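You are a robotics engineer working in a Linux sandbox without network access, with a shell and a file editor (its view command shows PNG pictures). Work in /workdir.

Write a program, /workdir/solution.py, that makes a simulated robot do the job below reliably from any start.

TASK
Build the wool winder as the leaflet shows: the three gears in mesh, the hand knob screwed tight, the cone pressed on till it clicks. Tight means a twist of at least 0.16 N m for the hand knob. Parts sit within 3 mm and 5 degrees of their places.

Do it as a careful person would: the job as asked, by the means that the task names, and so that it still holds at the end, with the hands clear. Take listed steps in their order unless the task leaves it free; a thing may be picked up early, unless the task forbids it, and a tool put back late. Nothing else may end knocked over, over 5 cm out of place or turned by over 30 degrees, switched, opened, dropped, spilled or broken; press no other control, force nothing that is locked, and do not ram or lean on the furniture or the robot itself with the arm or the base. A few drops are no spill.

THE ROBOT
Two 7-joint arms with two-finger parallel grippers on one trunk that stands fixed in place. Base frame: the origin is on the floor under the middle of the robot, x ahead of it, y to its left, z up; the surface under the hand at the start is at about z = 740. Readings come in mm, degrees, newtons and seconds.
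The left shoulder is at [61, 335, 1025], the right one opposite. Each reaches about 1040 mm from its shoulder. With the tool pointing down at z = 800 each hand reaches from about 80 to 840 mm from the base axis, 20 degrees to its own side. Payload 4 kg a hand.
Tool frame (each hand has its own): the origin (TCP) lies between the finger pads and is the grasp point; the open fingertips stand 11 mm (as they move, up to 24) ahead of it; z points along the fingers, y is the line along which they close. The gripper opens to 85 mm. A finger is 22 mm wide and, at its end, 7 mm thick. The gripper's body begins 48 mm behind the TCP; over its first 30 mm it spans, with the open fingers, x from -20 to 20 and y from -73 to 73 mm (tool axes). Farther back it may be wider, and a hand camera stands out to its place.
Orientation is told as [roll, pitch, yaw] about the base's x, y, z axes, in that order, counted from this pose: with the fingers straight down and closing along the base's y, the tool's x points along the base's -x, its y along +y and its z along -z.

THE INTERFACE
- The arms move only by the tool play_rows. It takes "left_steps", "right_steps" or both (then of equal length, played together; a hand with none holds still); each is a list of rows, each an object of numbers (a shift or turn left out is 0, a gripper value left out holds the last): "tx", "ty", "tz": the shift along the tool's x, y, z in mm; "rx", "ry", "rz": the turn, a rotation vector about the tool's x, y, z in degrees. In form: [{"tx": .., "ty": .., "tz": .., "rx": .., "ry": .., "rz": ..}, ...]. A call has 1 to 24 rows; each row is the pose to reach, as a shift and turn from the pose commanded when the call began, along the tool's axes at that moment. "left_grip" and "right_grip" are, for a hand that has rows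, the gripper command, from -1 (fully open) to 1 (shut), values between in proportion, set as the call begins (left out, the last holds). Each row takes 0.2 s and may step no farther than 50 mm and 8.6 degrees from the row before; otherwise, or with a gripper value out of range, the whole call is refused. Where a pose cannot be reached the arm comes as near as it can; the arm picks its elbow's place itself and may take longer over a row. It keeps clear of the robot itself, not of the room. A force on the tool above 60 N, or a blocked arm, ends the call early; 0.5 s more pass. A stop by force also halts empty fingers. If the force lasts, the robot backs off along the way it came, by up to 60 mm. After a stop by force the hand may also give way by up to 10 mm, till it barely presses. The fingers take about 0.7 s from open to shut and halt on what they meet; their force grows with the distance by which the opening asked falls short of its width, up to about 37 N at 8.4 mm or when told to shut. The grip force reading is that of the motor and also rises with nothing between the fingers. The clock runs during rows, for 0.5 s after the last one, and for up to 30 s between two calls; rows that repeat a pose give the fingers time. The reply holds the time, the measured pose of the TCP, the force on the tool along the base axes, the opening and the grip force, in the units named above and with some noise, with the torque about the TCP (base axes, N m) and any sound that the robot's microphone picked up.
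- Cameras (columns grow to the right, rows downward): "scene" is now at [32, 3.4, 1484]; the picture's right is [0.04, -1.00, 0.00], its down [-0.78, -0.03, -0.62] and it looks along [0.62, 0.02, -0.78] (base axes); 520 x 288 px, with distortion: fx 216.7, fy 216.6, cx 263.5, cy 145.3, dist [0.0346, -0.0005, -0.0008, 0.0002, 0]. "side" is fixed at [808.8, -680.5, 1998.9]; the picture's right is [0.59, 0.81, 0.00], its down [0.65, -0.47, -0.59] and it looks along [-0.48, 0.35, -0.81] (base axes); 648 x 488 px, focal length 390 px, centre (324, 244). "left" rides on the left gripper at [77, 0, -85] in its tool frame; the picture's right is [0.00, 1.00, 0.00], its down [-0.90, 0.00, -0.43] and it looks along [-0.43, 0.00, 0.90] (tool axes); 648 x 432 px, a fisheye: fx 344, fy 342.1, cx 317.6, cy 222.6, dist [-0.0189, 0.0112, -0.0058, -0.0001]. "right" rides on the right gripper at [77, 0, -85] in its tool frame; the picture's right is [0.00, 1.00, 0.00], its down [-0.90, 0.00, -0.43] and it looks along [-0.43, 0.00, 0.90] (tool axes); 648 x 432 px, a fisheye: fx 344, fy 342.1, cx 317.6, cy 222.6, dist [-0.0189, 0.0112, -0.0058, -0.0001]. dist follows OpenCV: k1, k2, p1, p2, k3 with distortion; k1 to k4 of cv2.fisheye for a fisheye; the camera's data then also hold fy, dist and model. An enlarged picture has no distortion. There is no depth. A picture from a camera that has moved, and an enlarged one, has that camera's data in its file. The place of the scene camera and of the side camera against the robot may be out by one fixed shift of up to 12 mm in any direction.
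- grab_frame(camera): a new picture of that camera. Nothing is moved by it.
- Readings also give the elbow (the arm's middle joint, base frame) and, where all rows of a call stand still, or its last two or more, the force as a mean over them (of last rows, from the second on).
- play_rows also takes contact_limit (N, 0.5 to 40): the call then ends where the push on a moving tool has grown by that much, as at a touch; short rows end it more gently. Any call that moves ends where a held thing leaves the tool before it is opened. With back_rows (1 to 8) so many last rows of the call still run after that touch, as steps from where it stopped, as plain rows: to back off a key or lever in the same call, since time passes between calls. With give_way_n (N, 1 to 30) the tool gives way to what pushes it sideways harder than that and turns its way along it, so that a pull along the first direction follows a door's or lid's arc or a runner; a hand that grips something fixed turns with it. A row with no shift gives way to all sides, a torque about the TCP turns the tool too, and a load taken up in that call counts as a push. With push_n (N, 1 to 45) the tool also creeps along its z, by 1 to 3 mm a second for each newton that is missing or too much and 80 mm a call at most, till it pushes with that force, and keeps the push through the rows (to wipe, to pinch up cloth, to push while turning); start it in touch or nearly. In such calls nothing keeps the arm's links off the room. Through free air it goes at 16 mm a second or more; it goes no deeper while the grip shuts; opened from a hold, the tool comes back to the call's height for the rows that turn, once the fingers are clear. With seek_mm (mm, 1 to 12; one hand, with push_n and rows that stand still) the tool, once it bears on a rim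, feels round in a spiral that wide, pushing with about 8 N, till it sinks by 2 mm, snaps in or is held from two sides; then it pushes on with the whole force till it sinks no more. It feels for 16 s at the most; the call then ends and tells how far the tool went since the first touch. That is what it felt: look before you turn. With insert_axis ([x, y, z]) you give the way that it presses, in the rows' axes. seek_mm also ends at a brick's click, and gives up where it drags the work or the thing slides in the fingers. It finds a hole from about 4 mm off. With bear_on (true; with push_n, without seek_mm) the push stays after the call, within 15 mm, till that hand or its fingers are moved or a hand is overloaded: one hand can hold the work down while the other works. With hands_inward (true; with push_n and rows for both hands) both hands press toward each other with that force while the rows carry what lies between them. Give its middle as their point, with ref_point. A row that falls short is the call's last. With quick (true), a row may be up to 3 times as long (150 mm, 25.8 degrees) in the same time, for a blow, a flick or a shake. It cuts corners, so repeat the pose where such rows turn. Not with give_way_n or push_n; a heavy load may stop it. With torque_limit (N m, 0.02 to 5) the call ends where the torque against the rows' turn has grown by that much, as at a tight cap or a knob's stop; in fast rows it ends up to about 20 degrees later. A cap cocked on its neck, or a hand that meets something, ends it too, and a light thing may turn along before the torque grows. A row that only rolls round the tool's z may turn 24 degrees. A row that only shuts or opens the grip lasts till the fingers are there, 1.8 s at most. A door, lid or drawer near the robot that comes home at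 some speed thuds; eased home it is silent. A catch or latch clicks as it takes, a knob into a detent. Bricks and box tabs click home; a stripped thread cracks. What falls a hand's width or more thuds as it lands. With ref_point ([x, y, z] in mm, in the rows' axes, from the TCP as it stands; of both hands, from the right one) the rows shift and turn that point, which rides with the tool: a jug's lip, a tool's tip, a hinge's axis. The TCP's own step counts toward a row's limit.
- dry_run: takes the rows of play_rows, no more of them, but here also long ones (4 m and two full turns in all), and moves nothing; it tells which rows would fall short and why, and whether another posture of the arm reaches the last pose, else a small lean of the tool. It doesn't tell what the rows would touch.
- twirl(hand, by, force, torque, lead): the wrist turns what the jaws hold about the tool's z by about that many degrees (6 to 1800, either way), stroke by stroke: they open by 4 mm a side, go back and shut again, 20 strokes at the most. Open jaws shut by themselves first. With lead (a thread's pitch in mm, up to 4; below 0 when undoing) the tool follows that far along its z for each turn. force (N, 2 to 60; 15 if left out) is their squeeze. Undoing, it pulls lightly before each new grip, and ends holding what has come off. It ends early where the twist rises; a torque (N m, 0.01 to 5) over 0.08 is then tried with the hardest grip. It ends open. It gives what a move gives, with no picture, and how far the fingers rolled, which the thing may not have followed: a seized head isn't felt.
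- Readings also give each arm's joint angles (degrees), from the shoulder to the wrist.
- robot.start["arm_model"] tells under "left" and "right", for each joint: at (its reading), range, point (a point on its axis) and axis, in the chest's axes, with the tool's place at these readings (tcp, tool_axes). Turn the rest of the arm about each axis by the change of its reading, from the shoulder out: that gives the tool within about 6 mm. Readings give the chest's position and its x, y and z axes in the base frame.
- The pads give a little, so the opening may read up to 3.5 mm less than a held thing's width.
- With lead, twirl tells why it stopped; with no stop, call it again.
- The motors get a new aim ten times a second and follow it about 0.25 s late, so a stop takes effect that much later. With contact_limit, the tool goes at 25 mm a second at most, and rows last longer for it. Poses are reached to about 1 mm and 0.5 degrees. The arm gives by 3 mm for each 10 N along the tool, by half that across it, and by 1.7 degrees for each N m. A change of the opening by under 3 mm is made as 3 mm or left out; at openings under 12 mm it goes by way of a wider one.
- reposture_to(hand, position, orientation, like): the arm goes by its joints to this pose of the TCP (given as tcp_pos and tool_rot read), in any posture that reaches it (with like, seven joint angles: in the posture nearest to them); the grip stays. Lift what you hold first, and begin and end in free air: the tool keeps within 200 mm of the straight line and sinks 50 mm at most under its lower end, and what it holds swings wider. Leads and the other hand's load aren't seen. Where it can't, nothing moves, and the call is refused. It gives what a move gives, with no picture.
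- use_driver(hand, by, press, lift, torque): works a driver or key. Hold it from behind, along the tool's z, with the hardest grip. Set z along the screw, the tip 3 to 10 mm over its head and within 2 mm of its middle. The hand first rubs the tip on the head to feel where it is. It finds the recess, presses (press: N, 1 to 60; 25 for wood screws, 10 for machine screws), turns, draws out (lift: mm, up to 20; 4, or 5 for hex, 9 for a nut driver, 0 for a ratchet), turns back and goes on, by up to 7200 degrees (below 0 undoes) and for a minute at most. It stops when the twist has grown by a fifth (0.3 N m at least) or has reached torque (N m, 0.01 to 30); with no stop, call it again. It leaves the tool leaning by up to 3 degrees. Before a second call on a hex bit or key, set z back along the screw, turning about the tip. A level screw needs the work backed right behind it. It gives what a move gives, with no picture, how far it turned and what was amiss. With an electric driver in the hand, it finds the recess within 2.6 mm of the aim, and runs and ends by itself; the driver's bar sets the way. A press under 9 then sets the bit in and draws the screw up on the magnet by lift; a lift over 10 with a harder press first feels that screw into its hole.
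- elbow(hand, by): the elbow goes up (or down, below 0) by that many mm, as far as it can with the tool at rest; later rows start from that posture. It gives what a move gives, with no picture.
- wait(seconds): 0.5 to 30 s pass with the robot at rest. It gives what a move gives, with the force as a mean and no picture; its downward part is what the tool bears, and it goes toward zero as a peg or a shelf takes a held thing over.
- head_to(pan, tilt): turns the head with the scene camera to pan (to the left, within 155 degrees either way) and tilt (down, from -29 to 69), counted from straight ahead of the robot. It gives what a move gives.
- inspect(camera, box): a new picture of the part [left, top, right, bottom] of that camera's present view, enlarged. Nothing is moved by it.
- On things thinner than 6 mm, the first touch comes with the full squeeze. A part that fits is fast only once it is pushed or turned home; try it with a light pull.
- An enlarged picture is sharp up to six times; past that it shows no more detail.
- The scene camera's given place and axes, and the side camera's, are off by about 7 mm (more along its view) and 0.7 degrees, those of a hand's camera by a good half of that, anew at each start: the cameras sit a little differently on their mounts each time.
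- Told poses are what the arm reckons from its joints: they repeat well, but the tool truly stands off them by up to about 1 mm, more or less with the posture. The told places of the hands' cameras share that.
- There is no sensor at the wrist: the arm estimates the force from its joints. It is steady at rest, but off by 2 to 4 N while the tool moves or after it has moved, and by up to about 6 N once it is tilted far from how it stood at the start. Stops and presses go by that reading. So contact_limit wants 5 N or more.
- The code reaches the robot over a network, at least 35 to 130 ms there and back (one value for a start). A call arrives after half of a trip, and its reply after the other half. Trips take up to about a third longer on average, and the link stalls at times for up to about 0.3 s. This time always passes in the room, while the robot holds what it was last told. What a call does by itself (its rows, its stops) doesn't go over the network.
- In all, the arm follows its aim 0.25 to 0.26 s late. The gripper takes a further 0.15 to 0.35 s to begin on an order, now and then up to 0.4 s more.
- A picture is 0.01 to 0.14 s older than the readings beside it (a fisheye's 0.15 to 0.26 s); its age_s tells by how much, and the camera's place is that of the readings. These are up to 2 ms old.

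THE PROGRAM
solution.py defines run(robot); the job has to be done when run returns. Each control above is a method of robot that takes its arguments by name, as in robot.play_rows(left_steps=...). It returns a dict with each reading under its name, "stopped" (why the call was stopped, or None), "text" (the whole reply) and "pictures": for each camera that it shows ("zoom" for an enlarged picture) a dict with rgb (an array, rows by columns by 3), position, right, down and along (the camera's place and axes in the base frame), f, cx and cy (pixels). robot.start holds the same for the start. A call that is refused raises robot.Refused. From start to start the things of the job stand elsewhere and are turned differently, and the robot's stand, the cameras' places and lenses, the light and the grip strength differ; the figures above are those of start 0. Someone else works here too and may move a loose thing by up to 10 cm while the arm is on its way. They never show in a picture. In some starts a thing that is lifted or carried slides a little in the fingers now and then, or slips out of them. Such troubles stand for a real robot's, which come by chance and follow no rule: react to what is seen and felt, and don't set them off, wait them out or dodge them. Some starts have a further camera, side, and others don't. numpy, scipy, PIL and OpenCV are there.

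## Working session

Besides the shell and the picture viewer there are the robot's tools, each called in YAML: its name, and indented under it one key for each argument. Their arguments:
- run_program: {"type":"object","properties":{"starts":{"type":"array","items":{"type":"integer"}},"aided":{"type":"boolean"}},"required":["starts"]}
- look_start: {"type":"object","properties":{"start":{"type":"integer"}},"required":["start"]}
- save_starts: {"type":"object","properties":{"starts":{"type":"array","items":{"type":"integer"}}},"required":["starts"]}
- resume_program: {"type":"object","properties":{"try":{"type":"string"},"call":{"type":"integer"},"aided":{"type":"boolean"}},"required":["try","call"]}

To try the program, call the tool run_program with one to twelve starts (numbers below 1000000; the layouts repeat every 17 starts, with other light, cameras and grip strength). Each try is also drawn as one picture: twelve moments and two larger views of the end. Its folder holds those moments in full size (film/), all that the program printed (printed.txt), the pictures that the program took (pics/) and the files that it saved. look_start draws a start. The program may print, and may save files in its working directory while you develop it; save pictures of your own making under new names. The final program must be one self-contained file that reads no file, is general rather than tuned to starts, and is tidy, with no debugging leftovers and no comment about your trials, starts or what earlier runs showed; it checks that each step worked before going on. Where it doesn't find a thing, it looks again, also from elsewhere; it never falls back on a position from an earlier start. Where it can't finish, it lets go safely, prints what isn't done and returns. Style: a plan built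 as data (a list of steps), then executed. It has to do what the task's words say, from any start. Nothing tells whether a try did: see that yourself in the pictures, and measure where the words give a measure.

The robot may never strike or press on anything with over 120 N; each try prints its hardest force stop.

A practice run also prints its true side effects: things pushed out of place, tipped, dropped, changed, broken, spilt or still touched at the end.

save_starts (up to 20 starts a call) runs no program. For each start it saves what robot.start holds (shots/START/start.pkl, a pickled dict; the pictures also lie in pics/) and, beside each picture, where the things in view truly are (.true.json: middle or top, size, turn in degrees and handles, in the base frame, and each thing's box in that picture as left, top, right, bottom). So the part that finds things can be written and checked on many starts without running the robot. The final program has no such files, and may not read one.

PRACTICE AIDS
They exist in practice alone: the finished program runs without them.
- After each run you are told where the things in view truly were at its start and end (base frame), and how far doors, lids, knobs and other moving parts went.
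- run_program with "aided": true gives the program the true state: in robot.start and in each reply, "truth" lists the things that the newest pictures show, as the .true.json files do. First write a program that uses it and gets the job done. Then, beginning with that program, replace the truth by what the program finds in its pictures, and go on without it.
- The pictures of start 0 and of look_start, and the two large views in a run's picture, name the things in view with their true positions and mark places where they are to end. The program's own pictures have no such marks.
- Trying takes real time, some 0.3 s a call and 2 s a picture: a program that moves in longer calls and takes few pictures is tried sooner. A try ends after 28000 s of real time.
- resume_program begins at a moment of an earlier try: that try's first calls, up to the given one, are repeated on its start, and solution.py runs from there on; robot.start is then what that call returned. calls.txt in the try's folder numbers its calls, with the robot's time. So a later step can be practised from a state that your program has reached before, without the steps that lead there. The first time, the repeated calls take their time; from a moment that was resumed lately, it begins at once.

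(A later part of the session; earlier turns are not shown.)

View /workdir/v/ends030.png

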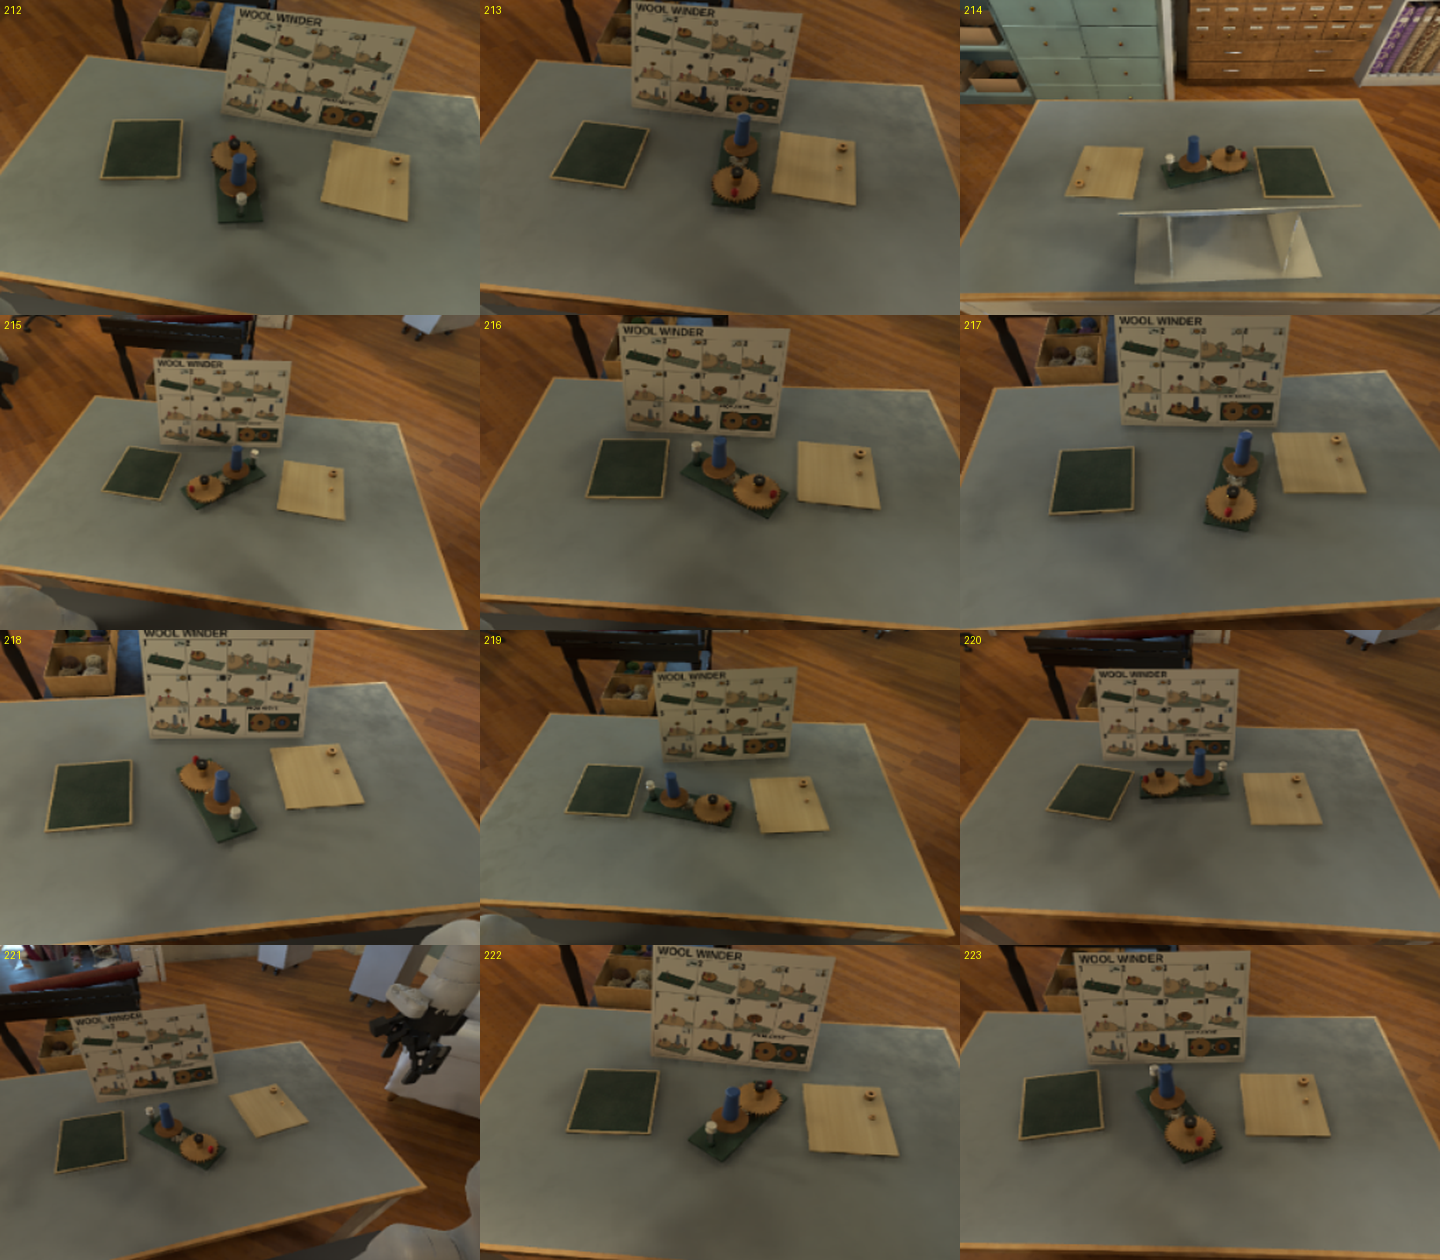

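View /workdir/v/all215.png

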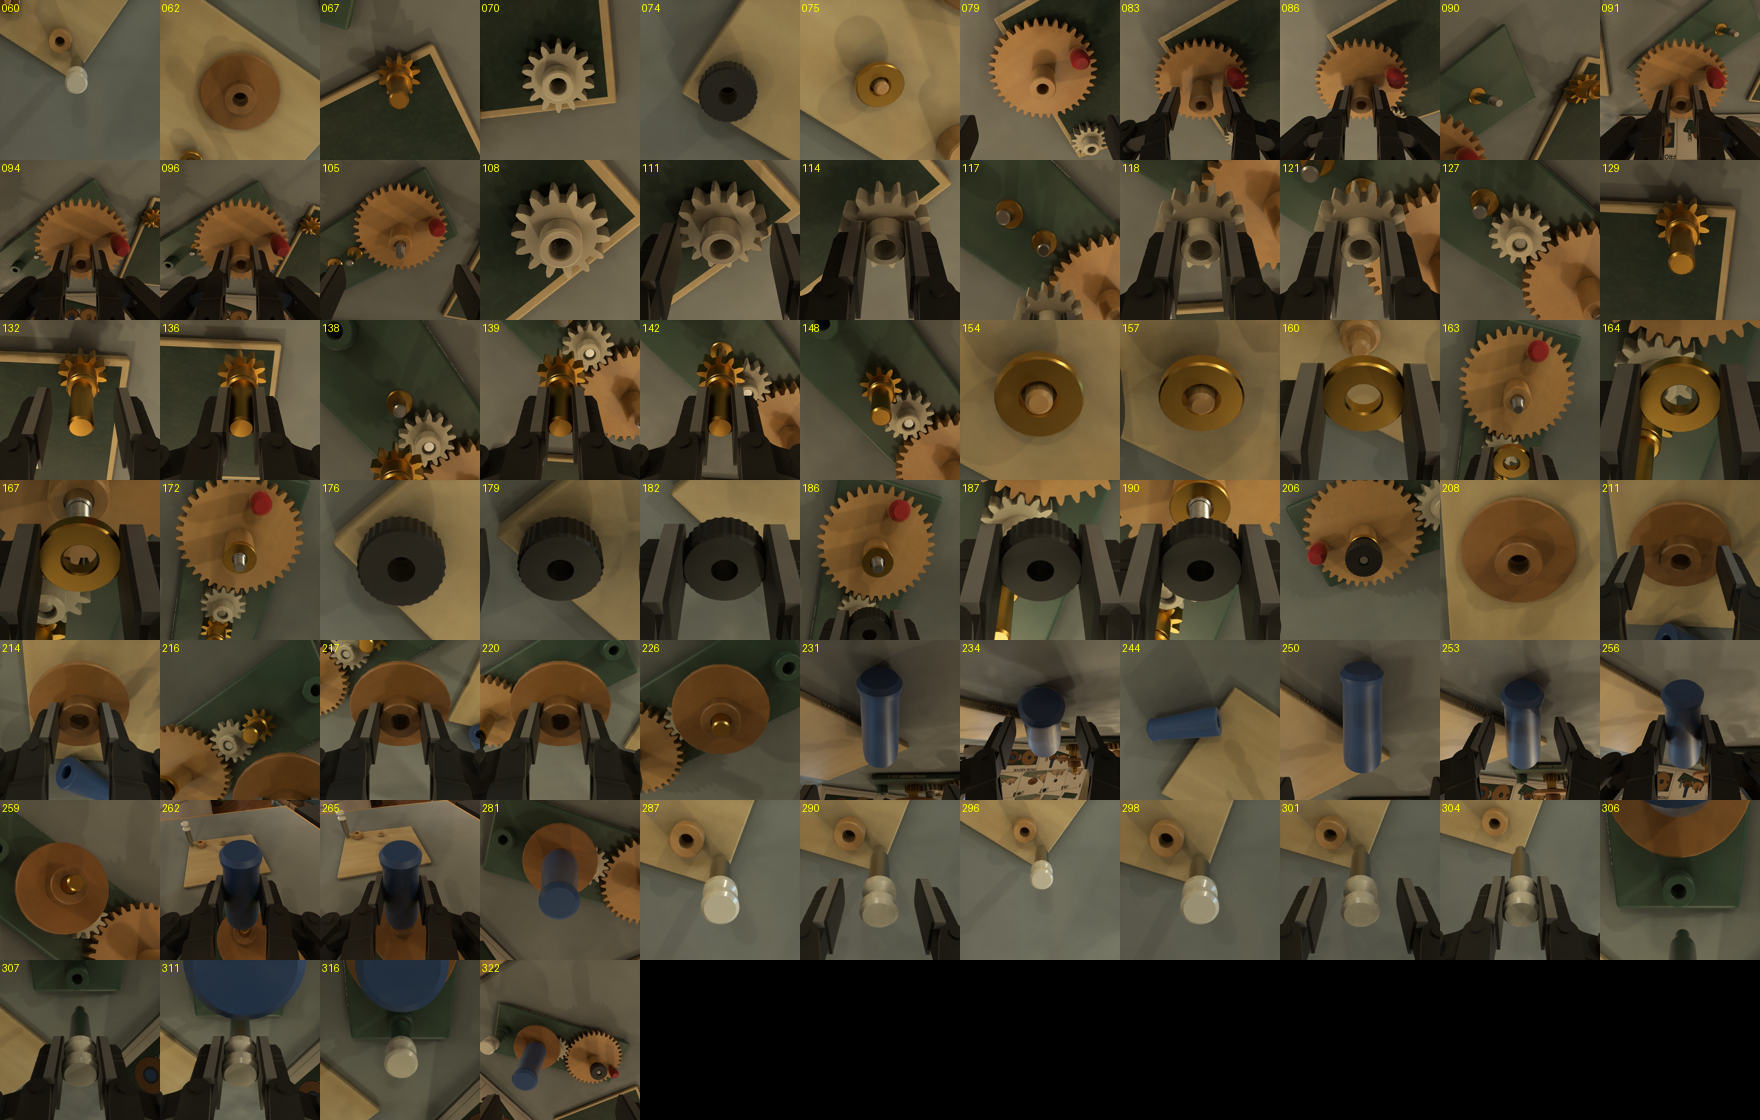

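```bash
cd /workdir && ls runs | grep "^02[567]" | tr '\n' ' '; echo; f=$(ls -d runs/025_* | head -1); grep -n -i "crank" $f/log.txt | cut -c1-220 | head -40; cat devtail.py
```

```text
025_start101 025_start115 025_start119 025_start121 025_start123 025_start125 025_start126 025_start128 025_start129 025_start131 025_start133 025_start134 026_start135 026_start136 026_start137 026_start138 026_start139 026_start140 026_start141 026_start142 026_start143 026_start144 026_start147 026_start149 027_start145 027_start146 027_start148 027_start150 027_start151 027_start152 027_start153 027_start154 027_start155 027_start156 027_start157 027_start158 
7:#7 c37 t92   cand crank gear [736.77 301.8  770.41] 0.31 0.74 508.15 17.31 
8:#8 c37 t92   cand crank gear [736.78 301.79 770.38] 0.3 0.74 509.21 17.31 
9:#9 c37 t92   cand crank gear [736.78 301.79 770.38] 0.3 0.74 509.21 17.31 
10:#10 c37 t92   cand crank gear [736.88 301.67 740.4 ] 179.66 0.42 149.17 14.32 
11:#11 c37 t92   cand crank gear [736.78 301.79 770.38] 0.3 0.74 509.21 17.31 
12:#12 c37 t92 spot crank gear 0.37 [724. 332. 760.] [736.78 301.79 770.38] 0.3 0.74  |err [-1. -0.  1.] tilt 0
77:#77 c58 t152 grasp crank gear left ('end', 19, 0, 0) [90.    0.08 -0.05] 48.0 0.67 None 
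79:#79 c63 t167 confirm crank gear [737.15 301.35 748.35] 0.15 [ 0.25 -0.22 -0.41] 0.77  |err [-1. -1.  0.] tilt 0
81:#81 c66 t172 confirm crank gear [737.16 301.26 748.52] 0.08 [ 0.01 -0.09  0.17] 0.75  |err [-1. -1.  1.] tilt 0
85:crank gear: the left hand was stopped on its way: stopped in row 7 (left hand): the held thing left the tool; the commanded pose is now the measured one
86:#84 c74 t185   cand crank gear [715.08 271.68 770.36] 0.24 0.74 526.7 17.76 
87:#85 c74 t185   cand crank gear [715.08 271.68 770.36] 0.24 0.74 526.7 17.76 
88:#86 c74 t185   cand crank gear [715.03 271.76 740.44] 179.77 0.49 208.63 14.59 
89:#87 c74 t185   cand crank gear [715.08 271.68 770.36] 0.24 0.74 526.7 17.76 
90:#88 c74 t185 spot crank gear 0.41 [704. 288. 760.] [715.08 271.68 770.36] 0.24 0.74  |err [-1. -0.  1.] tilt 0
92:#90 c74 t185 grasp crank gear left ('end', 19, 0, 0) [105.    -0.12   0.  ] 48.0 0.88 None 
94:#92 c76 t191 confirm crank gear [714.92 271.5  748.68] 0.13 [-0.2  -0.45  0.07] 0.78  |err [-1. -1.  1.] tilt 0
96:#94 c79 t196 confirm crank gear [715.33 271.55 748.52] 0.09 [ 0.42  0.05 -0.16] 0.75  |err [-1. -0.  1.] tilt 0
108:#106 c96 t230 POST crank gear [-0.07  0.1   0.58] 0.3 -6.64 0.76 1  |err [-1.  1.  1.] tilt 0
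109:crank gear: in place
310:VERDICT {'crank gear': np.float64(0.4), 'idler gear': np.float64(0.7), 'spindle gear': np.float64(1.2), 'thrust ring': np.float64(1.3), 'hand knob': np.float64(1.2), 'platter': np.float64(1.5), 'winding cone': np.flo

import resource, pickle, traceback, os, time, sys, builtins
_f=open('log.txt','w')
def print(*a,flush=True): builtins.print(*a,file=_f,flush=True)
from PIL import Image
np.set_printoptions(precision=2, suppress=True, linewidth=200)
_V={}; _p=[0]; _n=[0]; _T={}; _calls=[0]; _t=[0.0]; _last=[None]
NAME={'winder base':'base','large crank gear':'crank gear','winder parts board':'parts board','wool winder leaflet':'leaflet'}
def log(*a, view=None):
    _n[0]+=1; extra=''
    if view is not None and view[0] is not None:
        v,shape,pose=view
        nm=next((k for k,s in [*SHAPES.items(),*OUTLINES.items()] if s is shape),'base')
        if nm in _T and a[0]!='held':
            c=pose(shape.middle) if nm!='base' else pose(UP*39)
            extra=' |err %s tilt %s'%(np.round(c-_T[nm]['centre'],0),_T[nm]['tilt'])
        im=(255*(v.rgb/255.)**.7).astype(np.uint8).copy()
        P=pose(shape.edges(pose.local(v.camera.p),1.5)[0]); P=P[v.shows(P)]
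        for u,w in v.project(P): cv2.circle(im,(int(u*16),int(w*16)),10,(255,0,255),-1,cv2.LINE_AA,4)
        _V[_n[0]]=dict(call=v.picture.get('_call'),pic={k:x for k,x in v.picture.items() if k!='rgb'},told=(v.told.p,v.told.R),mount=(v.mount.p.copy(),v.mount.R.copy()) if v.mount else None,
             name=nm,pose=(pose.p,pose.R),truth=_T.get(nm),what=a[0],args=[x for x in a if isinstance(x,(str,float,np.ndarray))],
             blockers=[(next((k for k,s in [*SHAPES.items(),*OUTLINES.items()] if s is b),None) or 2*b.solids[0].least[1],p.p,p.R) for b,p in v.blockers])
        Image.fromarray(im).save('o%03d_%s.jpg'%(_n[0],str(a[0]).replace(' ','_')),quality=80)
    print('#%d c%d t%.0f'%(_n[0],_calls[0],_t[0]), *[round(float(x),2) if isinstance(x,(float,np.floating)) else x for x in a], extra, flush=True)
DROP=0.0
_B=[None]; _rng=[None]; _done=set()
_init=Builder.__init__
def _init2(s,r): _init(s,r); _B[0]=s; _rng[0]=np.random.default_rng(int(r.start['pictures']['left']['rgb'].sum()))
Builder.__init__=_init2
_rec=Builder.recover; _S=[]
def _rec2(s):
    _S.append(dict(n=_n[0],places={k:(p.p,p.R) for k,p in s.bench.places.items()},built=list(s.bench.built),mounts=[(h.mount.p,h.mount.R) for h in s.bench.hands],
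      hands=[(h.holds,h.grasp and (h.grasp.p,h.grasp.R),h.width,(h.pose.p,h.pose.R)) for h in s.bench.hands]))
    pickle.dump(_S,open('snaps.pkl','wb')); _rec(s)
Builder.recover=_rec2
JOLT=0.0
_acc=Bench.accept
def _acc2(s,name):
    _acc(s,name)
    if JOLT and _rng[0].random()<JOLT and name!='yarn guide':
        b=s.places['base']; d=heading(_rng[0].uniform(0,360))*_rng[0].uniform(8,60); print('JOLT',d.round())
        s.put_base(b.shifted(d).turned(turn(UP*_rng[0].uniform(-12,12))))
Bench.accept=_acc2
def _fault(r,k,kw):
    if not DROP or k!='play_rows' or len(kw)>1: return
    key=next(iter(kw)); h=_B[0].bench.hands[key[0]=='r']; rows=kw[key]
    if not h.holds or h.holds in _done or len(rows)<9: return
    _done.add(h.holds)
    if _rng[0].random()>DROP: return
    n=int(_rng[0].integers(2,len(rows))); r.play_rows(**{key:rows[:n]}); _calls[0]+=2
    r.play_rows(**{key:[{}]*2,h.side+'_grip':float(1-2*min(h.gap+10,85)/85)}); a=r.play_rows(**{key:[{}]*3,h.side+'_grip':1.0})
    print('DROP',h.holds,np.round(a[h.side+'_tcp_pos'])); a['stopped']='dropped'; return a
class _Spy:
    def __init__(s,r): s._r=r; s.start=r.start; s.Refused=r.Refused
    def __getattr__(s,k):
        f=getattr(s._r,k)
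        def g(**kw):
            _calls[0]+=1
            r=_fault(s._r,k,kw) or f(**kw); _t[0]=r.get('t',_t[0])
            for cam,p in (r.get('pictures') or {}).items(): p['_call']=_p[0]; _p[0]+=1
            for t in r.get('truth') or []: _T[NAME.get(t['name'],t['name'])]=t
            odd=[l[:170] for l in r.get('text','').split('\n') if any(w in l.lower() for w in ('sound','heard','click','thud','crack','left the','slid','reach'))]
            if odd: print('   !',k,odd,flush=True)
            return r
        return g
_run=run
def run(robot):
    t0=time.process_time()
    try: _run(_Spy(robot))
    except Exception: print(traceback.format_exc())
    try:
        spy=_Spy(robot); spy.grab_frame(camera='scene'); b=_T['base']; B=Pose(np.r_[b['centre'][:2],TABLE],turn(UP*b['yaw']))
        e={n:np.linalg.norm(B((p.post,0,p.seat+SHAPES[n].height/2))-_T[n]['centre']) for n,p in PARTS.items()}
        builtins.print('VERDICT',[(n,round(x)) for n,x in e.items() if x>2.9] or 'ok'); print('VERDICT',{n:round(x,1) for n,x in e.items()})
    except Exception as e: pass
    L=[l[:110] for l in open('log.txt').read().splitlines() if l[0:1] not in '# ' and not l.endswith('in place') and 'VERDICT' not in l]
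    builtins.print('\n'.join(L if len(L)<8 else L[:4]+['...']+L[-3:]))
    pickle.dump(_V,open('views.pkl','wb'))
    print('CPU %.0f s, calls %d, t %.0f, rss %d MB'%(time.process_time()-t0,_calls[0],_t[0],resource.getrusage(0).ru_maxrss/1024))
```

```bash
cd /workdir && sed -n 1700,2028p solution.py
```

```text
        reach = 0.7 * shape.size + 10
        for _, point in sorted(survey.spots(name, 24), key=promise, reverse=True)[:4]:
            hand = self.bring_eye(point, 290, afresh=count_near(point, blanks) > 0)
            view = hand and self.look(hand, point, shape.size + 0.8 * reach, past=())
            blanks.append(point)
            if not view:
                continue
            floor = float(np.median(relief.under(point * (1, 1, 0) + grid(20, 20, 0, 10), 2)))
            pose, match = identify(name, view, point, reach, min(floor + 2, ABOVE_PARTS))
            middle = pose(shape.middle)
            if match > SURE and np.linalg.norm((middle - point)[:2]) < reach + 25 and middle[2] > TABLE - 4:
                bench.places[name], self.close_views[name] = self.levelled(name, pose, match, view), view
                return True
        return False

    def confirm(self, name, hand):
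        """Makes a part's pose exact with a view from close above; tells whether it is still there."""
        shape, before = SHAPES[name], self.bench.places[name]
        view = self.look(hand, before(shape.middle), shape.size + 10, past=(name,))
        if view is None:
            return False
        if view.shows(before(shape.edges(before.local(view.camera.p), 2.5)[0])).mean() < 0.3:
            return True
        pose, match = best_fit(shape, before, view, (4, 4, 3, 4, 4, 6), (2.0, 1.2, 0.7))
        if match < SURE:
            return False
        if PARTS[name].unders:
            pose, match = either_way_up(name, pose, match, view)
        if name in self.close_views:
            both, shared = fit(shape, pose, [view, self.close_views[name]], (3, 3, 3, 3, 3, 3), (1.0, 0.6, 0.3, 0.15))
            pose = both if shared > 0.85 * match else pose
        pose = self.levelled(name, pose, match, view)
        self.bench.places[name], self.close_views[name] = pose, view
        return True

    def levelled(self, name, pose, match, view):
        """A part's pose, set level on what is under it if the view bears that out as well."""
        shape, overturned = SHAPES[name], pose.tilt > 90
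        under = self.bench.relief(name).under(pose(shape.cloud), 2)
        floors, counts = np.unique(np.round(under), return_counts=True)
        foot = pose(UP * shape.height * overturned)
        floor = min(floors[counts >= min(counts.max(), 0.1 * len(under))], key=lambda z: abs(z - foot[2]))
        if 8 < pose.tilt < 172 or abs(foot[2] - floor) > 3.5:
            return pose
        sight = foot - view.camera.p
        start = pose.turned(swing(pose.axis, -UP if overturned else UP), foot)
        start = start.shifted(sight * (floor - foot[2]) / sight[2])
        level, level_match = best_fit(shape, start, view, (3, 3, 0.2, 0.05, 0.05, 3), (1.0, 0.6), attempts=1)
        return level if level_match > match - 0.08 else pose


# ---------------------------------------------------------------- choosing grasps

@dataclass
class Grasp:
    """A way to take a part: the tool's pose as it shuts, and the part's pose in the tool's axes."""
    hand: Hand
    tool: Pose
    part: Pose
    width: float
    opening: float
    kind: tuple
    cost: float


def lean_of(held):
    """The angle between the fingers and the axis of the part that they hold."""
    return 180 - held.tilt


@lru_cache(maxsize=None)
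def side_width(name, height, lean, inset):
    """The width between fingers that take a part from the side; 0 if they would meet a thicker bit by their edges."""
    shape = SHAPES[name]
    x, y, z = (shape.cloud - UP * height).T
    cosine, sine = math.cos(math.radians(lean)), math.sin(math.radians(lean))
    across, behind = np.abs(x * cosine - z * sine), inset + x * sine + z * cosine
    firm, touched = (np.max(2 * y[(across < 11 + rim) & (behind > -rim) & (behind < 40)], initial=0)
                     for rim in (-1.5, 1.5))
    return firm if touched < firm + 2 else 0.0


def end_holds(name, pose, cramped):
    """Ways to set the fingers on the upper end of a part: a kind, the tool's pose, the width, and a cost."""
    part, shape, upright = PARTS[name], SHAPES[name], pose.tilt < 90
    yaws, offsets = (np.arange(0, 360, 7.5), (0, 6, -6)) if cramped else (range(0, 360, 15), (0,))
    for rank, tips in enumerate(part.tips if upright else part.unders):
        width = shape.width(tips, shape.height) if upright else shape.width(0, tips)
        for lean, yaw, offset in product((0, 12, -12, 25, -25), yaws, offsets):
            axes = swing(UP, pose.axis if upright else -pose.axis) @ attitude(yaw, lean)
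            tool = Pose(pose(UP * tips) + axes @ (offset, 0, -fingertip(width)), axes)
            yield ("end", tips, lean, offset), tool, width, 0.6 * rank + abs(lean) / 10 + abs(offset) / 6


def side_holds(name, pose, cramped):
    """As end_holds, for a part that lies on its side."""
    costs = {height: 0.5 * rank for rank, height in enumerate(PARTS[name].sides)}
    leans, rolls = (45, 60, 75, 90), (0,)
    if cramped:
        costs = dict.fromkeys(range(8, round(SHAPES[name].height) - 5, 12), 2.0) | costs
        leans, rolls = leans + (105, 120, 132), (0, 12, -12, 22, -22, 30, -30)
    for height, lean, inset, roll in product(costs, leans, (14, 10, 7, 5, 3.5, 2), rolls):
        width = side_width(name, height, lean, inset)
        level = turn(pose.axis * roll) @ unit(np.cross(UP, pose.axis))
        along = turn(level * -lean) @ -pose.axis
        for side in (1, -1) if width else ():
            axes = np.c_[np.cross(side * level, along), side * level, along]
            tool = Pose(pose(UP * height) - along * (fingertip(width) - inset), axes)
            cost = costs[height] + abs(lean - 60) / 60 + 5 / inset + abs(roll) / 20
            yield ("side", height, lean, side, inset), tool, width, cost


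def grasps(bench, name, pose, cramped=False):
    """The grasps that are in reach and clear of everything, the best first; more are tried where there are few."""
    around, bare = bench.relief(name, [(name, pose)]), bench.relief(name)
    holds, found = [], []
    if abs(pose.tilt - 90) > 35:
        holds += end_holds(name, pose, cramped)
    if abs(pose.tilt - 90) < 50:
        holds += side_holds(name, pose, cramped)
    for kind, tool, width, cost in holds:
        if bare.room(tool(fingers(round(width)).cloud), 2) < 0.3:
            continue
        cost += 1.5 * sum(np.linalg.norm(miss.p - tool.p) < 8 and abs(miss.R[:, 1] @ tool.R[:, 1]) > 0.9
                          and miss.axis @ tool.axis > 0.98 for miss in bench.misses)
        cost += 0.45 * bench.used.count(kind[:3])
        for hand in bench.hands:
            strain = max(hand.strain(tool), hand.strain(tool.shifted(UP * 90), 0.6))
            if strain >= bench.leeway or around.room_for_arm(hand, tool) < 0:
                continue
            for spare in (24, 16, 11, 32, 42) + (6,) * cramped:
                opening = min(width + spare, OPEN)
                cloud = tool(fingers(round(opening)).cloud)
                if (around if opening > width + 10 else bare).room(cloud, 2) > 0.3:
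                    tight = 0.7 * (around.room(cloud, 6) < 0.3) + abs(24 - spare) / 20
                    blind = 0.6 * bare.screens(pose(SHAPES[name].middle), tool(hand.lens.p))
                    found.append(Grasp(hand, tool, tool.inverse() * pose, width, opening, kind,
                                       cost + strain + tight + blind + effort(hand, tool)))
                    break
    if len(found) < 6 and not cramped:
        return grasps(bench, name, pose, cramped=True)
    return sorted(found, key=lambda grasp: grasp.cost)


def releases(bench, hand, name, held, width, poses, rise):
    """For poses that a held part may take: a cost, the part's pose and the tool's, the best first.

    A grasp that is only planned has to leave more to spare than the one that the hand has.
    """
    relief, found = bench.relief(name), []
    stretch, finger_room, arm_room = (1.2, -0.7, -1) if held is hand.grasp else (1.0, 0.5, 3)
    for extra, pose in poses:
        tool = pose * held.inverse()
        strain = max(hand.strain(tool), hand.strain(tool.shifted(UP * rise), 0.6))
        if strain >= bench.leeway * stretch:
            continue
        cloud = tool(np.vstack([fingers(round(min(width + spare, OPEN))).cloud for spare in (5, 12)]))
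        cloud = cloud[np.linalg.norm(np.cross(cloud - pose.p, pose.axis), axis=1) > 14]
        if relief.room(cloud, 2) > finger_room and relief.room_for_arm(hand, tool) > arm_room:
            tight = 0.7 * (relief.room(tool(HAND_BODY.cloud), 30) < 20)
            blind = 1.0 * (tool(hand.lens.p)[2] < tool.p[2] + 10)
            found.append((extra + strain + tight + blind, pose, tool))
    return sorted(found, key=lambda f: f[0])


MEETING_PLACES = [(x, y, TABLE + 110) for x in (400, 500) for y in (-110, 0, 110)]


def meetings(bench, hand, name, held, width):
    """Ways to pass a held part to the other hand: a cost, the giver's pose, and the taker's grasp on its top."""
    other, shape, tips = bench.other(hand), SHAPES[name], PARTS[name].tips[0]
    taken_width = shape.width(tips, shape.height)
    giver = cKDTree(hand.cloud(held.inverse(), width + 4))
    across, found = unit(np.cross(UP, held.R[1])), []
    for closing in (across, -across):
        taking = Pose(UP * (tips + fingertip(taken_width)), np.c_[np.cross(closing, -UP), closing, -UP])
        if min(giver.query(other.cloud(taking, taken_width + spare))[0].min() for spare in (0, 16)) < 2:
            continue
        for place, lean, way, spin in product(MEETING_PLACES, (90, 45, 0), (90, 120, 60), range(0, 360, 45)):
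            axes = turn(UP * way * other.outward) @ turn((0, lean, 0)) @ turn(UP * (spin - bearing(across)))
            pose = Pose(place - axes @ shape.middle, axes)
            tools = {hand: pose * held.inverse(), other: pose * taking}
            if max(abs(tool.R[2, 1]) for tool in tools.values()) < 0.8:
                found.append((sum(arm.strain(tool) for arm, tool in tools.items()), pose, tools))
    relief, kept = bench.relief(name, floor=TABLE + 30), []
    for _, pose, tools in sorted(found, key=lambda f: f[0])[:80]:
        ends = [(arm, tool.shifted(-back * tool.axis)) for arm, tool in tools.items() for back in (0, 100)]
        lift = UP * max(0, 30 - min(relief.room_for_hand(arm, tool, OPEN) for arm, tool in ends),
                        25 - relief.room(pose(shape.cloud), 14))
        strain = max(arm.strain(tool.shifted(lift)) for arm, tool in ends)
        if strain < 1:
            taker = tools[other]
            grasp = Grasp(other, taker.shifted(lift), taker.inverse() * pose, taken_width, taken_width + 16, (), 0.0)
            kept.append((strain + lift[2] / 100, tools[hand].shifted(lift), grasp))
    return sorted(kept, key=lambda f: f[0])


# ---------------------------------------------------------------- handling parts

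class Handler:
    """Takes parts up, keeps track of them in the fingers, and sets them down."""

    def __init__(self, bench, finder):
        self.bench, self.finder = bench, finder

    def grip(self, name, grasp):
        """Shuts the fingers on a part, looking on the way whether it is still there."""
        bench, hand = self.bench, grasp.hand
        above = grasp.tool.shifted(UP * 55)
        above = above.shifted(UP * max(0, -bench.relief().room_on_the_way(hand, above)))
        bench.used.append(grasp.kind[:3])
        bench.travel(hand, above, OPEN)
        tool = self.aim_at(name, grasp, 6.0)
        hand.line(tool.shifted(UP * (above.p[2] - tool.p[2])), grip=grasp.opening, rest=3)
        stopped = hand.line(tool, pace=5, contact_limit=8)
        if stopped and hand.pose.p[2] - tool.p[2] > 1.2:
            bench.misses.append(grasp.tool)
            raise Trouble(f"the fingers met something on their way down: {stopped}")
        tool = self.aim_at(name, grasp, 3.5)
        aside = (tool.p - hand.pose.p) * (1, 1, 0)
        if np.linalg.norm(aside) > 1.2:
            hand.line(hand.aim.shifted(aside), contact_limit=8)
        hand.play([hand.aim] * 4, grip=0)
        if abs(hand.gap - grasp.width) > 3.5:
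            bench.misses.append(grasp.tool)
            hand.set_gap(max(grasp.opening, hand.gap + 8))
            bench.lose(name)
            raise Trouble("the fingers did not shut on it as they should")
        hand.take(name, bench.places[name])
        bench.lose(name)

    def aim_at(self, name, grasp, allowed):
        """The tool's pose for a grasp, after a fresh look at the part."""
        if not self.finder.confirm(name, grasp.hand):
            self.bench.lose(name)
            raise Trouble("it is no longer where it was")
        pose = self.bench.places[name]
        planned = grasp.tool * grasp.part
        change = swing(planned.axis, pose.axis)
        tool = Pose(pose.p, change @ planned.R) * grasp.part.inverse()
        if np.linalg.norm(tool.p - grasp.tool.p) > allowed or angle_between(planned.axis, pose.axis) > 1.5 * allowed:
            raise Trouble("it lies otherwise than was thought")
        grasp.tool = tool
        return tool

    def check_hold(self, hand):
        """Measures how the part lies in the fingers; tells by how much that has changed."""
        shape, slack = SHAPES[hand.holds], (2, 0.6, 2, 1.5, 4, 5)
        view = not hand.empty and hand.look(hand.carried(shape.middle), shape.size + 10, in_tool_axes=True)
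        if not view:
            raise Trouble("it has slipped out of the fingers")
        view.blockers, before = view.blockers[:1], hand.grasp
        held, match = fit(shape, before, [view], slack, (0.8, 0.3, 0.15))
        if match < max(0.9 * hand.best_match, 0.56):
            other, better = best_fit(shape, before, view, slack, (1.5, 0.8), attempts=2)
            if better < max(0.8 * hand.best_match, 0.48):
                pivot = UP * (fingertip(hand.gap) - 10)
                starts = [before.turned(turn((0, swung, 0)), pivot).shifted(hand.pose.R.T @ UP * -sunk)
                          for swung in (0, 12, -12, 26, -26) for sunk in (0, 5, 11)]
                fits = [fit(shape, start, [view], (4, 1, 4, 3, 10, 8), (3, 2, 1.2, 0.7, 0.3)) for start in starts]
                far = best_fit(shape, max(fits, key=match_of)[0], view, slack, attempts=1)
                other, better = max((other, better), far, key=match_of)
            if better > match + 0.04:
                held, match = other, better
        hand.grasp, hand.best_match, hand.sure = held, max(match, hand.best_match), match > 0.25
        return max(np.linalg.norm(held.p - before.p), angle_between(held.axis, before.axis))

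    def let_go(self, hand, spare=14.0):
        """Opens the fingers and draws them up and away."""
        name, pose = hand.holds, hand.carried
        hand.set_gap(hand.width + spare)
        hand.holds = None
        self.bench.places[name] = pose
        self.finder.close_views.pop(name, None)
        top = pose(SHAPES[name].cloud)[:, 2].max()
        hand.rise(max(top + 40 - hand.aim.p[2], 55), rest=0)
        hand.set_gap(OPEN)

    def pass_over(self, hand, tool, grasp):
        """Holds the part out to the other hand, which takes it by its top."""
        bench, name, shape, other = self.bench, hand.holds, SHAPES[hand.holds], grasp.hand
        bench.travel(hand, tool)
        if self.check_hold(hand) > 4:
            raise Trouble("it has shifted in the fingers")
        giver = [hand.cloud(hand.pose, hand.gap), hand.carried(shape.cloud)]
        bench.carry(other, grasp.tool.shifted(-100 * grasp.tool.axis), OPEN, TABLE + 30, giver)
        try:
            pose = hand.carried
            for back, blurs in ((45, (3, 2, 1.2, 0.7)), (0, (1.5, 0.7))):
                goal = pose * grasp.part.inverse() * Pose(-back * UP)
                other.glide(goal, pace=12 if back else 5, grip=grasp.opening, contact_limit=8)
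                view = other.look(pose(shape.middle), shape.size + 12)
                if view is None:
                    raise Trouble("it is out of the other hand's view")
                view.blockers.append((fingers(round(hand.gap)), hand.pose))
                pose, match = best_fit(shape, pose, view, (3, 3, 3, 3, 3, 3), blurs)
                if match < 0.3:
                    raise Trouble("the other hand does not see it")
            other.glide(pose * grasp.part.inverse(), contact_limit=8)
            other.play([other.aim] * 4, grip=0)
            if abs(other.gap - grasp.width) > 3.5:
                raise Trouble("the other hand did not get hold of it")
        except Trouble:
            other.set_gap(grasp.opening)
            other.back_off(100)
            raise
        other.take(name, pose)
        hand.set_gap(hand.width + 14)
        hand.holds = None
        hand.back_off(100)
        bench.stand_aside(hand, [other.cloud(other.pose, other.gap), other.carried(shape.cloud)])
        self.check_hold(other)

    def put_down(self, hand, pose):
        """Sets the part down on the table in a pose."""
        name, tool = hand.holds, pose * hand.grasp.inverse()
        self.bench.travel(hand, tool.shifted(UP * 30))
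        if hand.sure:
            self.check_hold(hand)
            tool = Pose(pose.p, swing(hand.carried.axis, pose.axis) @ hand.carried.R) * hand.grasp.inverse()
            hand.line(tool.shifted(UP * 12), pace=8)
        hand.line(tool.shifted(-UP * 3), pace=1.5, contact_limit=5)
        hand.rise(1.2)
        sure = hand.sure
        self.let_go(hand, spare=24.0)
        if not (sure and self.finder.confirm(name, hand)):
            self.bench.lose(name)
```

```bash
cd /workdir && for d in runs/02[567]_*; do s=${d##*start}; echo "$s L$((s%17)) $(grep 'POST crank' $d/log.txt | cut -d']' -f2 | cut -d'|' -f1 | tr '\n' ';')  slips:$(grep -c '^crank gear:' $d/log.txt) idlerPOST:$(grep -c 'POST idler' $d/log.txt)"; done | sort -k2; grep -n "def check_post" -A42 src/*.py | cut -d- -f3- | cut -c1-160; grep -n "def accept" -A16 solution.py; grep -n "def height_on_post" -A14 solution.py; grep -n "def confirm_base" -A40 solution.py
```

```text
136 L0  0.34 0.36 0.84 1  ;  slips:1 idlerPOST:1
119 L0  0.5 0.71 0.83 1  ;  slips:1 idlerPOST:1
153 L0  0.51 1.85 0.83 1  ;  slips:1 idlerPOST:1
154 L1  0.16 0.2 0.8 1  ;  slips:1 idlerPOST:1
137 L1  0.39 -0.25 0.8 1  ;  slips:1 idlerPOST:1
146 L10  0.3 0.28 0.73 1  ;  slips:1 idlerPOST:1
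129 L10  0.47 0.4 0.79 1  ;  slips:1 idlerPOST:1
147 L11  0.3 -0.1 0.78 1  ;  slips:1 idlerPOST:1
148 L12  0.17 -0.52 0.73 1  ;  slips:1 idlerPOST:1
131 L12  0.48 -0.38 0.73 1  ;  slips:1 idlerPOST:1
149 L13  0.08 -0.12 0.78 1  ;  slips:1 idlerPOST:1
115 L13  0.26 -0.1 0.77 1  ;  slips:1 idlerPOST:1
150 L14  0.22 -0.05 0.75 1  ;  slips:1 idlerPOST:1
133 L14  0.23 -1.25 0.76 1  ;  slips:3 idlerPOST:1
151 L15  0.04 -0.65 0.78 1  ;  slips:1 idlerPOST:1
134 L15  0.38 -2.92 0.78 1  ;  slips:1 idlerPOST:1
101 L16  0.3 -6.64 0.76 1  ;  slips:2 idlerPOST:1
152 L16  0.34 -0.16 0.75 1  ;  slips:1 idlerPOST:1
135 L16  0.45 -0.36 0.82 1  ;  slips:1 idlerPOST:1
155 L2  0.08 0.11 0.77 1  ;  slips:1 idlerPOST:1
138 L2  0.12 -0.26 0.74 1  ;  slips:1 idlerPOST:1
121 L2  0.56 0.04 0.79 1  ;  slips:1 idlerPOST:1
156 L3  0.54 -0.61 0.83 1  ;  slips:1 idlerPOST:1
139 L3  0.58 -0.07 0.83 1  ;  slips:1 idlerPOST:1
123 L4  0.15 -1.26 0.77 1  ;  slips:2 idlerPOST:1
140 L4  0.22 -0.27 0.8 1  ;  slips:1 idlerPOST:1
157 L4  0.4 -0.44 0.79 1  ;  slips:1 idlerPOST:1
158 L5  0.29 0.15 0.83 1  ;  slips:1 idlerPOST:1
141 L5  0.37 0.21 0.85 1  ;  slips:2 idlerPOST:1
125 L6  0.22 1.05 0.83 1  ;  slips:1 idlerPOST:1
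142 L6  0.27 -0.08 0.77 1  ;  slips:1 idlerPOST:1
126 L7  0.29 0.3 0.78 1  ;  slips:2 idlerPOST:1
143 L7  0.51 0.62 0.81 1  ;  slips:1 idlerPOST:1
144 L8  0.3 0.49 0.78 1  ;  slips:1 idlerPOST:1
145 L9  0.37 -0.09 0.81 1  ;  slips:1 idlerPOST:1
128 L9  0.43 0.37 0.8 1  ;  slips:1 idlerPOST:1
src/65_finder.py:151:    def check_post(self, name, hand=None, yaw=0.0):
        """Looks whether a part is on its post, and how high; tells whether it was seen."""
        bench, shape, part = self.bench, OUTLINES.get(name, SHAPES[name]), PARTS[name]
        point = bench.seat_of(name)(shape.middle)
        if hand is None or angle_between(hand.pose.axis, -UP) > 30:
            hand = self.bring_eye(point, 230, afresh=True) or hand
        view = hand and self.look(hand, point + UP * 4, max(shape.size + 16, 55), past=("base", name, *bench.built))
        if not view:
            return False
        view.blockers.append((shape, bench.seat_of(name, yaw)))
        if not self.fit_base(view):
            self.find_base()
        view.blockers[-1:] = [(SHAPES[other], bench.places[other]) for other in ("base", *bench.built)]
        found = []
        for height in sorted({0.0, 3.5, 7.0, 12.0, part.entry - part.seat}):
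            start = bench.seat_of(name, yaw).shifted(UP * height)
            found.append(best_fit(shape, start, view, (0.7, 0.7, 3, 1.5, 1.5, 10), attempts=1))
            if found[-1][1] > 0.54:
                break
        pose, match = max(found, key=match_of)
        log("POST", name, pose.p - bench.seat_of(name).p, pose.tilt, pose.yaw - bench.places["base"].yaw, match, len(found), view=(view, shape, pose))
        if match > SURE:
            bench.places[name] = turn_to_handle(pose, view) if name == "crank gear" else pose
            self.close_views[name] = view
        return match > SURE

    def find(self, name):
        """Looks for a part where it was last seen, then over the whole table, then from other places."""
        bench = self.bench
        near = bench.last_seen.get(name)
        if near is not None and np.linalg.norm((near - bench.seat_of(name).p)[:2]) < 25 and self.check_post(name):
            return
        rounds = [lambda: self.views_over([near[:2]])] * (near is not None) + [self.overview]
        rounds += [lambda places=places: self.views_over(places) for places in LOOKOUTS]
        blanks = []
        for take_views in rounds:
            views = take_views()
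            if views and self.try_spots(name, self.survey_of(views), blanks):
                return
        raise Trouble(f"the {name} was not found")

    def views_over(self, places):
        hands = (self.bring_eye(np.array([x, y, TABLE]), 360, afresh=True) for x, y in places)
1375:    def accept(self, name):
1376-        """Takes a seated part as a piece of the assembly."""
1377-        self.places[name] = self.seat_of(name, self.places[name].yaw - self.places["base"].yaw)
1378-        self.built.append(name)
1379-        for tried in (self.misses, self.used, self.eyes):
1380-            tried.clear()
1381-        self.rounds = 0
1382-
1383-    def relief(self, without=None, more=(), floor=TABLE, clouds=()):
1384-        """The leaflet, which is only known roughly, is given a margin."""
1385-        things = [(name, pose) for name, pose in self.places.items() if name != without] + list(more)
1386-        if "leaflet" in self.places:
1387-            things += [("leaflet", self.places["leaflet"].shifted(18 * heading(a))) for a in (0, 90, 180, 270)]
1388-        clouds = [*clouds, *(pose(SHAPES[name].cloud) for name, pose in things)]
1389-        return Relief(clouds, floor if "leaflet" in self.places else ABOVE_ALL)
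1390-
1391-    def assembly(self):
1368:    def height_on_post(self, name):
1369-        """How far above its seat a part is; None unless it is on its post."""
1370-        part, pose = PARTS[name], self.places[name]
1371-        x, y, z = pose.p - self.seat_of(name).p
1372-        sunk = part.entry - part.seat - z
1373-        return z if math.hypot(x, y) < (8 if sunk > 5 else 2.8) and pose.tilt < 6 and z > -5 and sunk > -1.5 else None
1374-
1375-    def accept(self, name):
1376-        """Takes a seated part as a piece of the assembly."""
1377-        self.places[name] = self.seat_of(name, self.places[name].yaw - self.places["base"].yaw)
1378-        self.built.append(name)
1379-        for tried in (self.misses, self.used, self.eyes):
1380-            tried.clear()
1381-        self.rounds = 0
1382-
1605:    def confirm_base(self, hand, point, gear=""):
1606-        """Makes the base's pose exact round a point, and the turn of a gear on it; tells whether it is still there."""
1607-        bench = self.bench
1608-        view = self.look(hand, point - UP * 12, 55, past=("base", *bench.built))
1609-        if not (view and self.fit_base(view)):
1610-            return False
1611-        if gear:
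1612-            pose, _ = best_fit(SHAPES[gear], bench.places[gear], view, (0.3, 0.3, 0.3, 0.01, 0.01, 20), attempts=1)
1613-            bench.places[gear] = bench.seat_of(gear, pose.yaw - bench.places["base"].yaw)
1614-        return True
1615-
1616-    def check_post(self, name, hand=None, yaw=0.0):
1617-        """Looks whether a part is on its post, and how high; tells whether it was seen."""
1618-        bench, shape, part = self.bench, OUTLINES.get(name, SHAPES[name]), PARTS[name]
1619-        point = bench.seat_of(name)(shape.middle)
1620-        if hand is None or angle_between(hand.pose.axis, -UP) > 30:
1621-            hand = self.bring_eye(point, 230, afresh=True) or hand
1622-        view = hand and self.look(hand, point + UP * 4, max(shape.size + 16, 55), past=("base", name, *bench.built))
1623-        if not view:
1624-            return False
1625-        view.blockers.append((shape, bench.seat_of(name, yaw)))
1626-        if not self.fit_base(view):
1627-            self.find_base()
1628-        view.blockers[-1:] = [(SHAPES[other], bench.places[other]) for other in ("base", *bench.built)]
1629-        found = []
1630-        for height in sorted({0.0, 3.5, 7.0, 12.0, part.entry - part.seat}):
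1631-            start = bench.seat_of(name, yaw).shifted(UP * height)
1632-            found.append(best_fit(shape, start, view, (0.7, 0.7, 3, 1.5, 1.5, 10), attempts=1))
1633-            if found[-1][1] > 0.54:
1634-                break
1635-        pose, match = max(found, key=match_of)
1636-        if match > SURE:
1637-            bench.places[name] = turn_to_handle(pose, view) if name == "crank gear" else pose
1638-            self.close_views[name] = view
1639-        return match > SURE
1640-
1641-    def find(self, name):
1642-        """Looks for a part where it was last seen, then over the whole table, then from other places."""
1643-        bench = self.bench
1644-        near = bench.last_seen.get(name)
1645-        if near is not None and np.linalg.norm((near - bench.seat_of(name).p)[:2]) < 25 and self.check_post(name):
```

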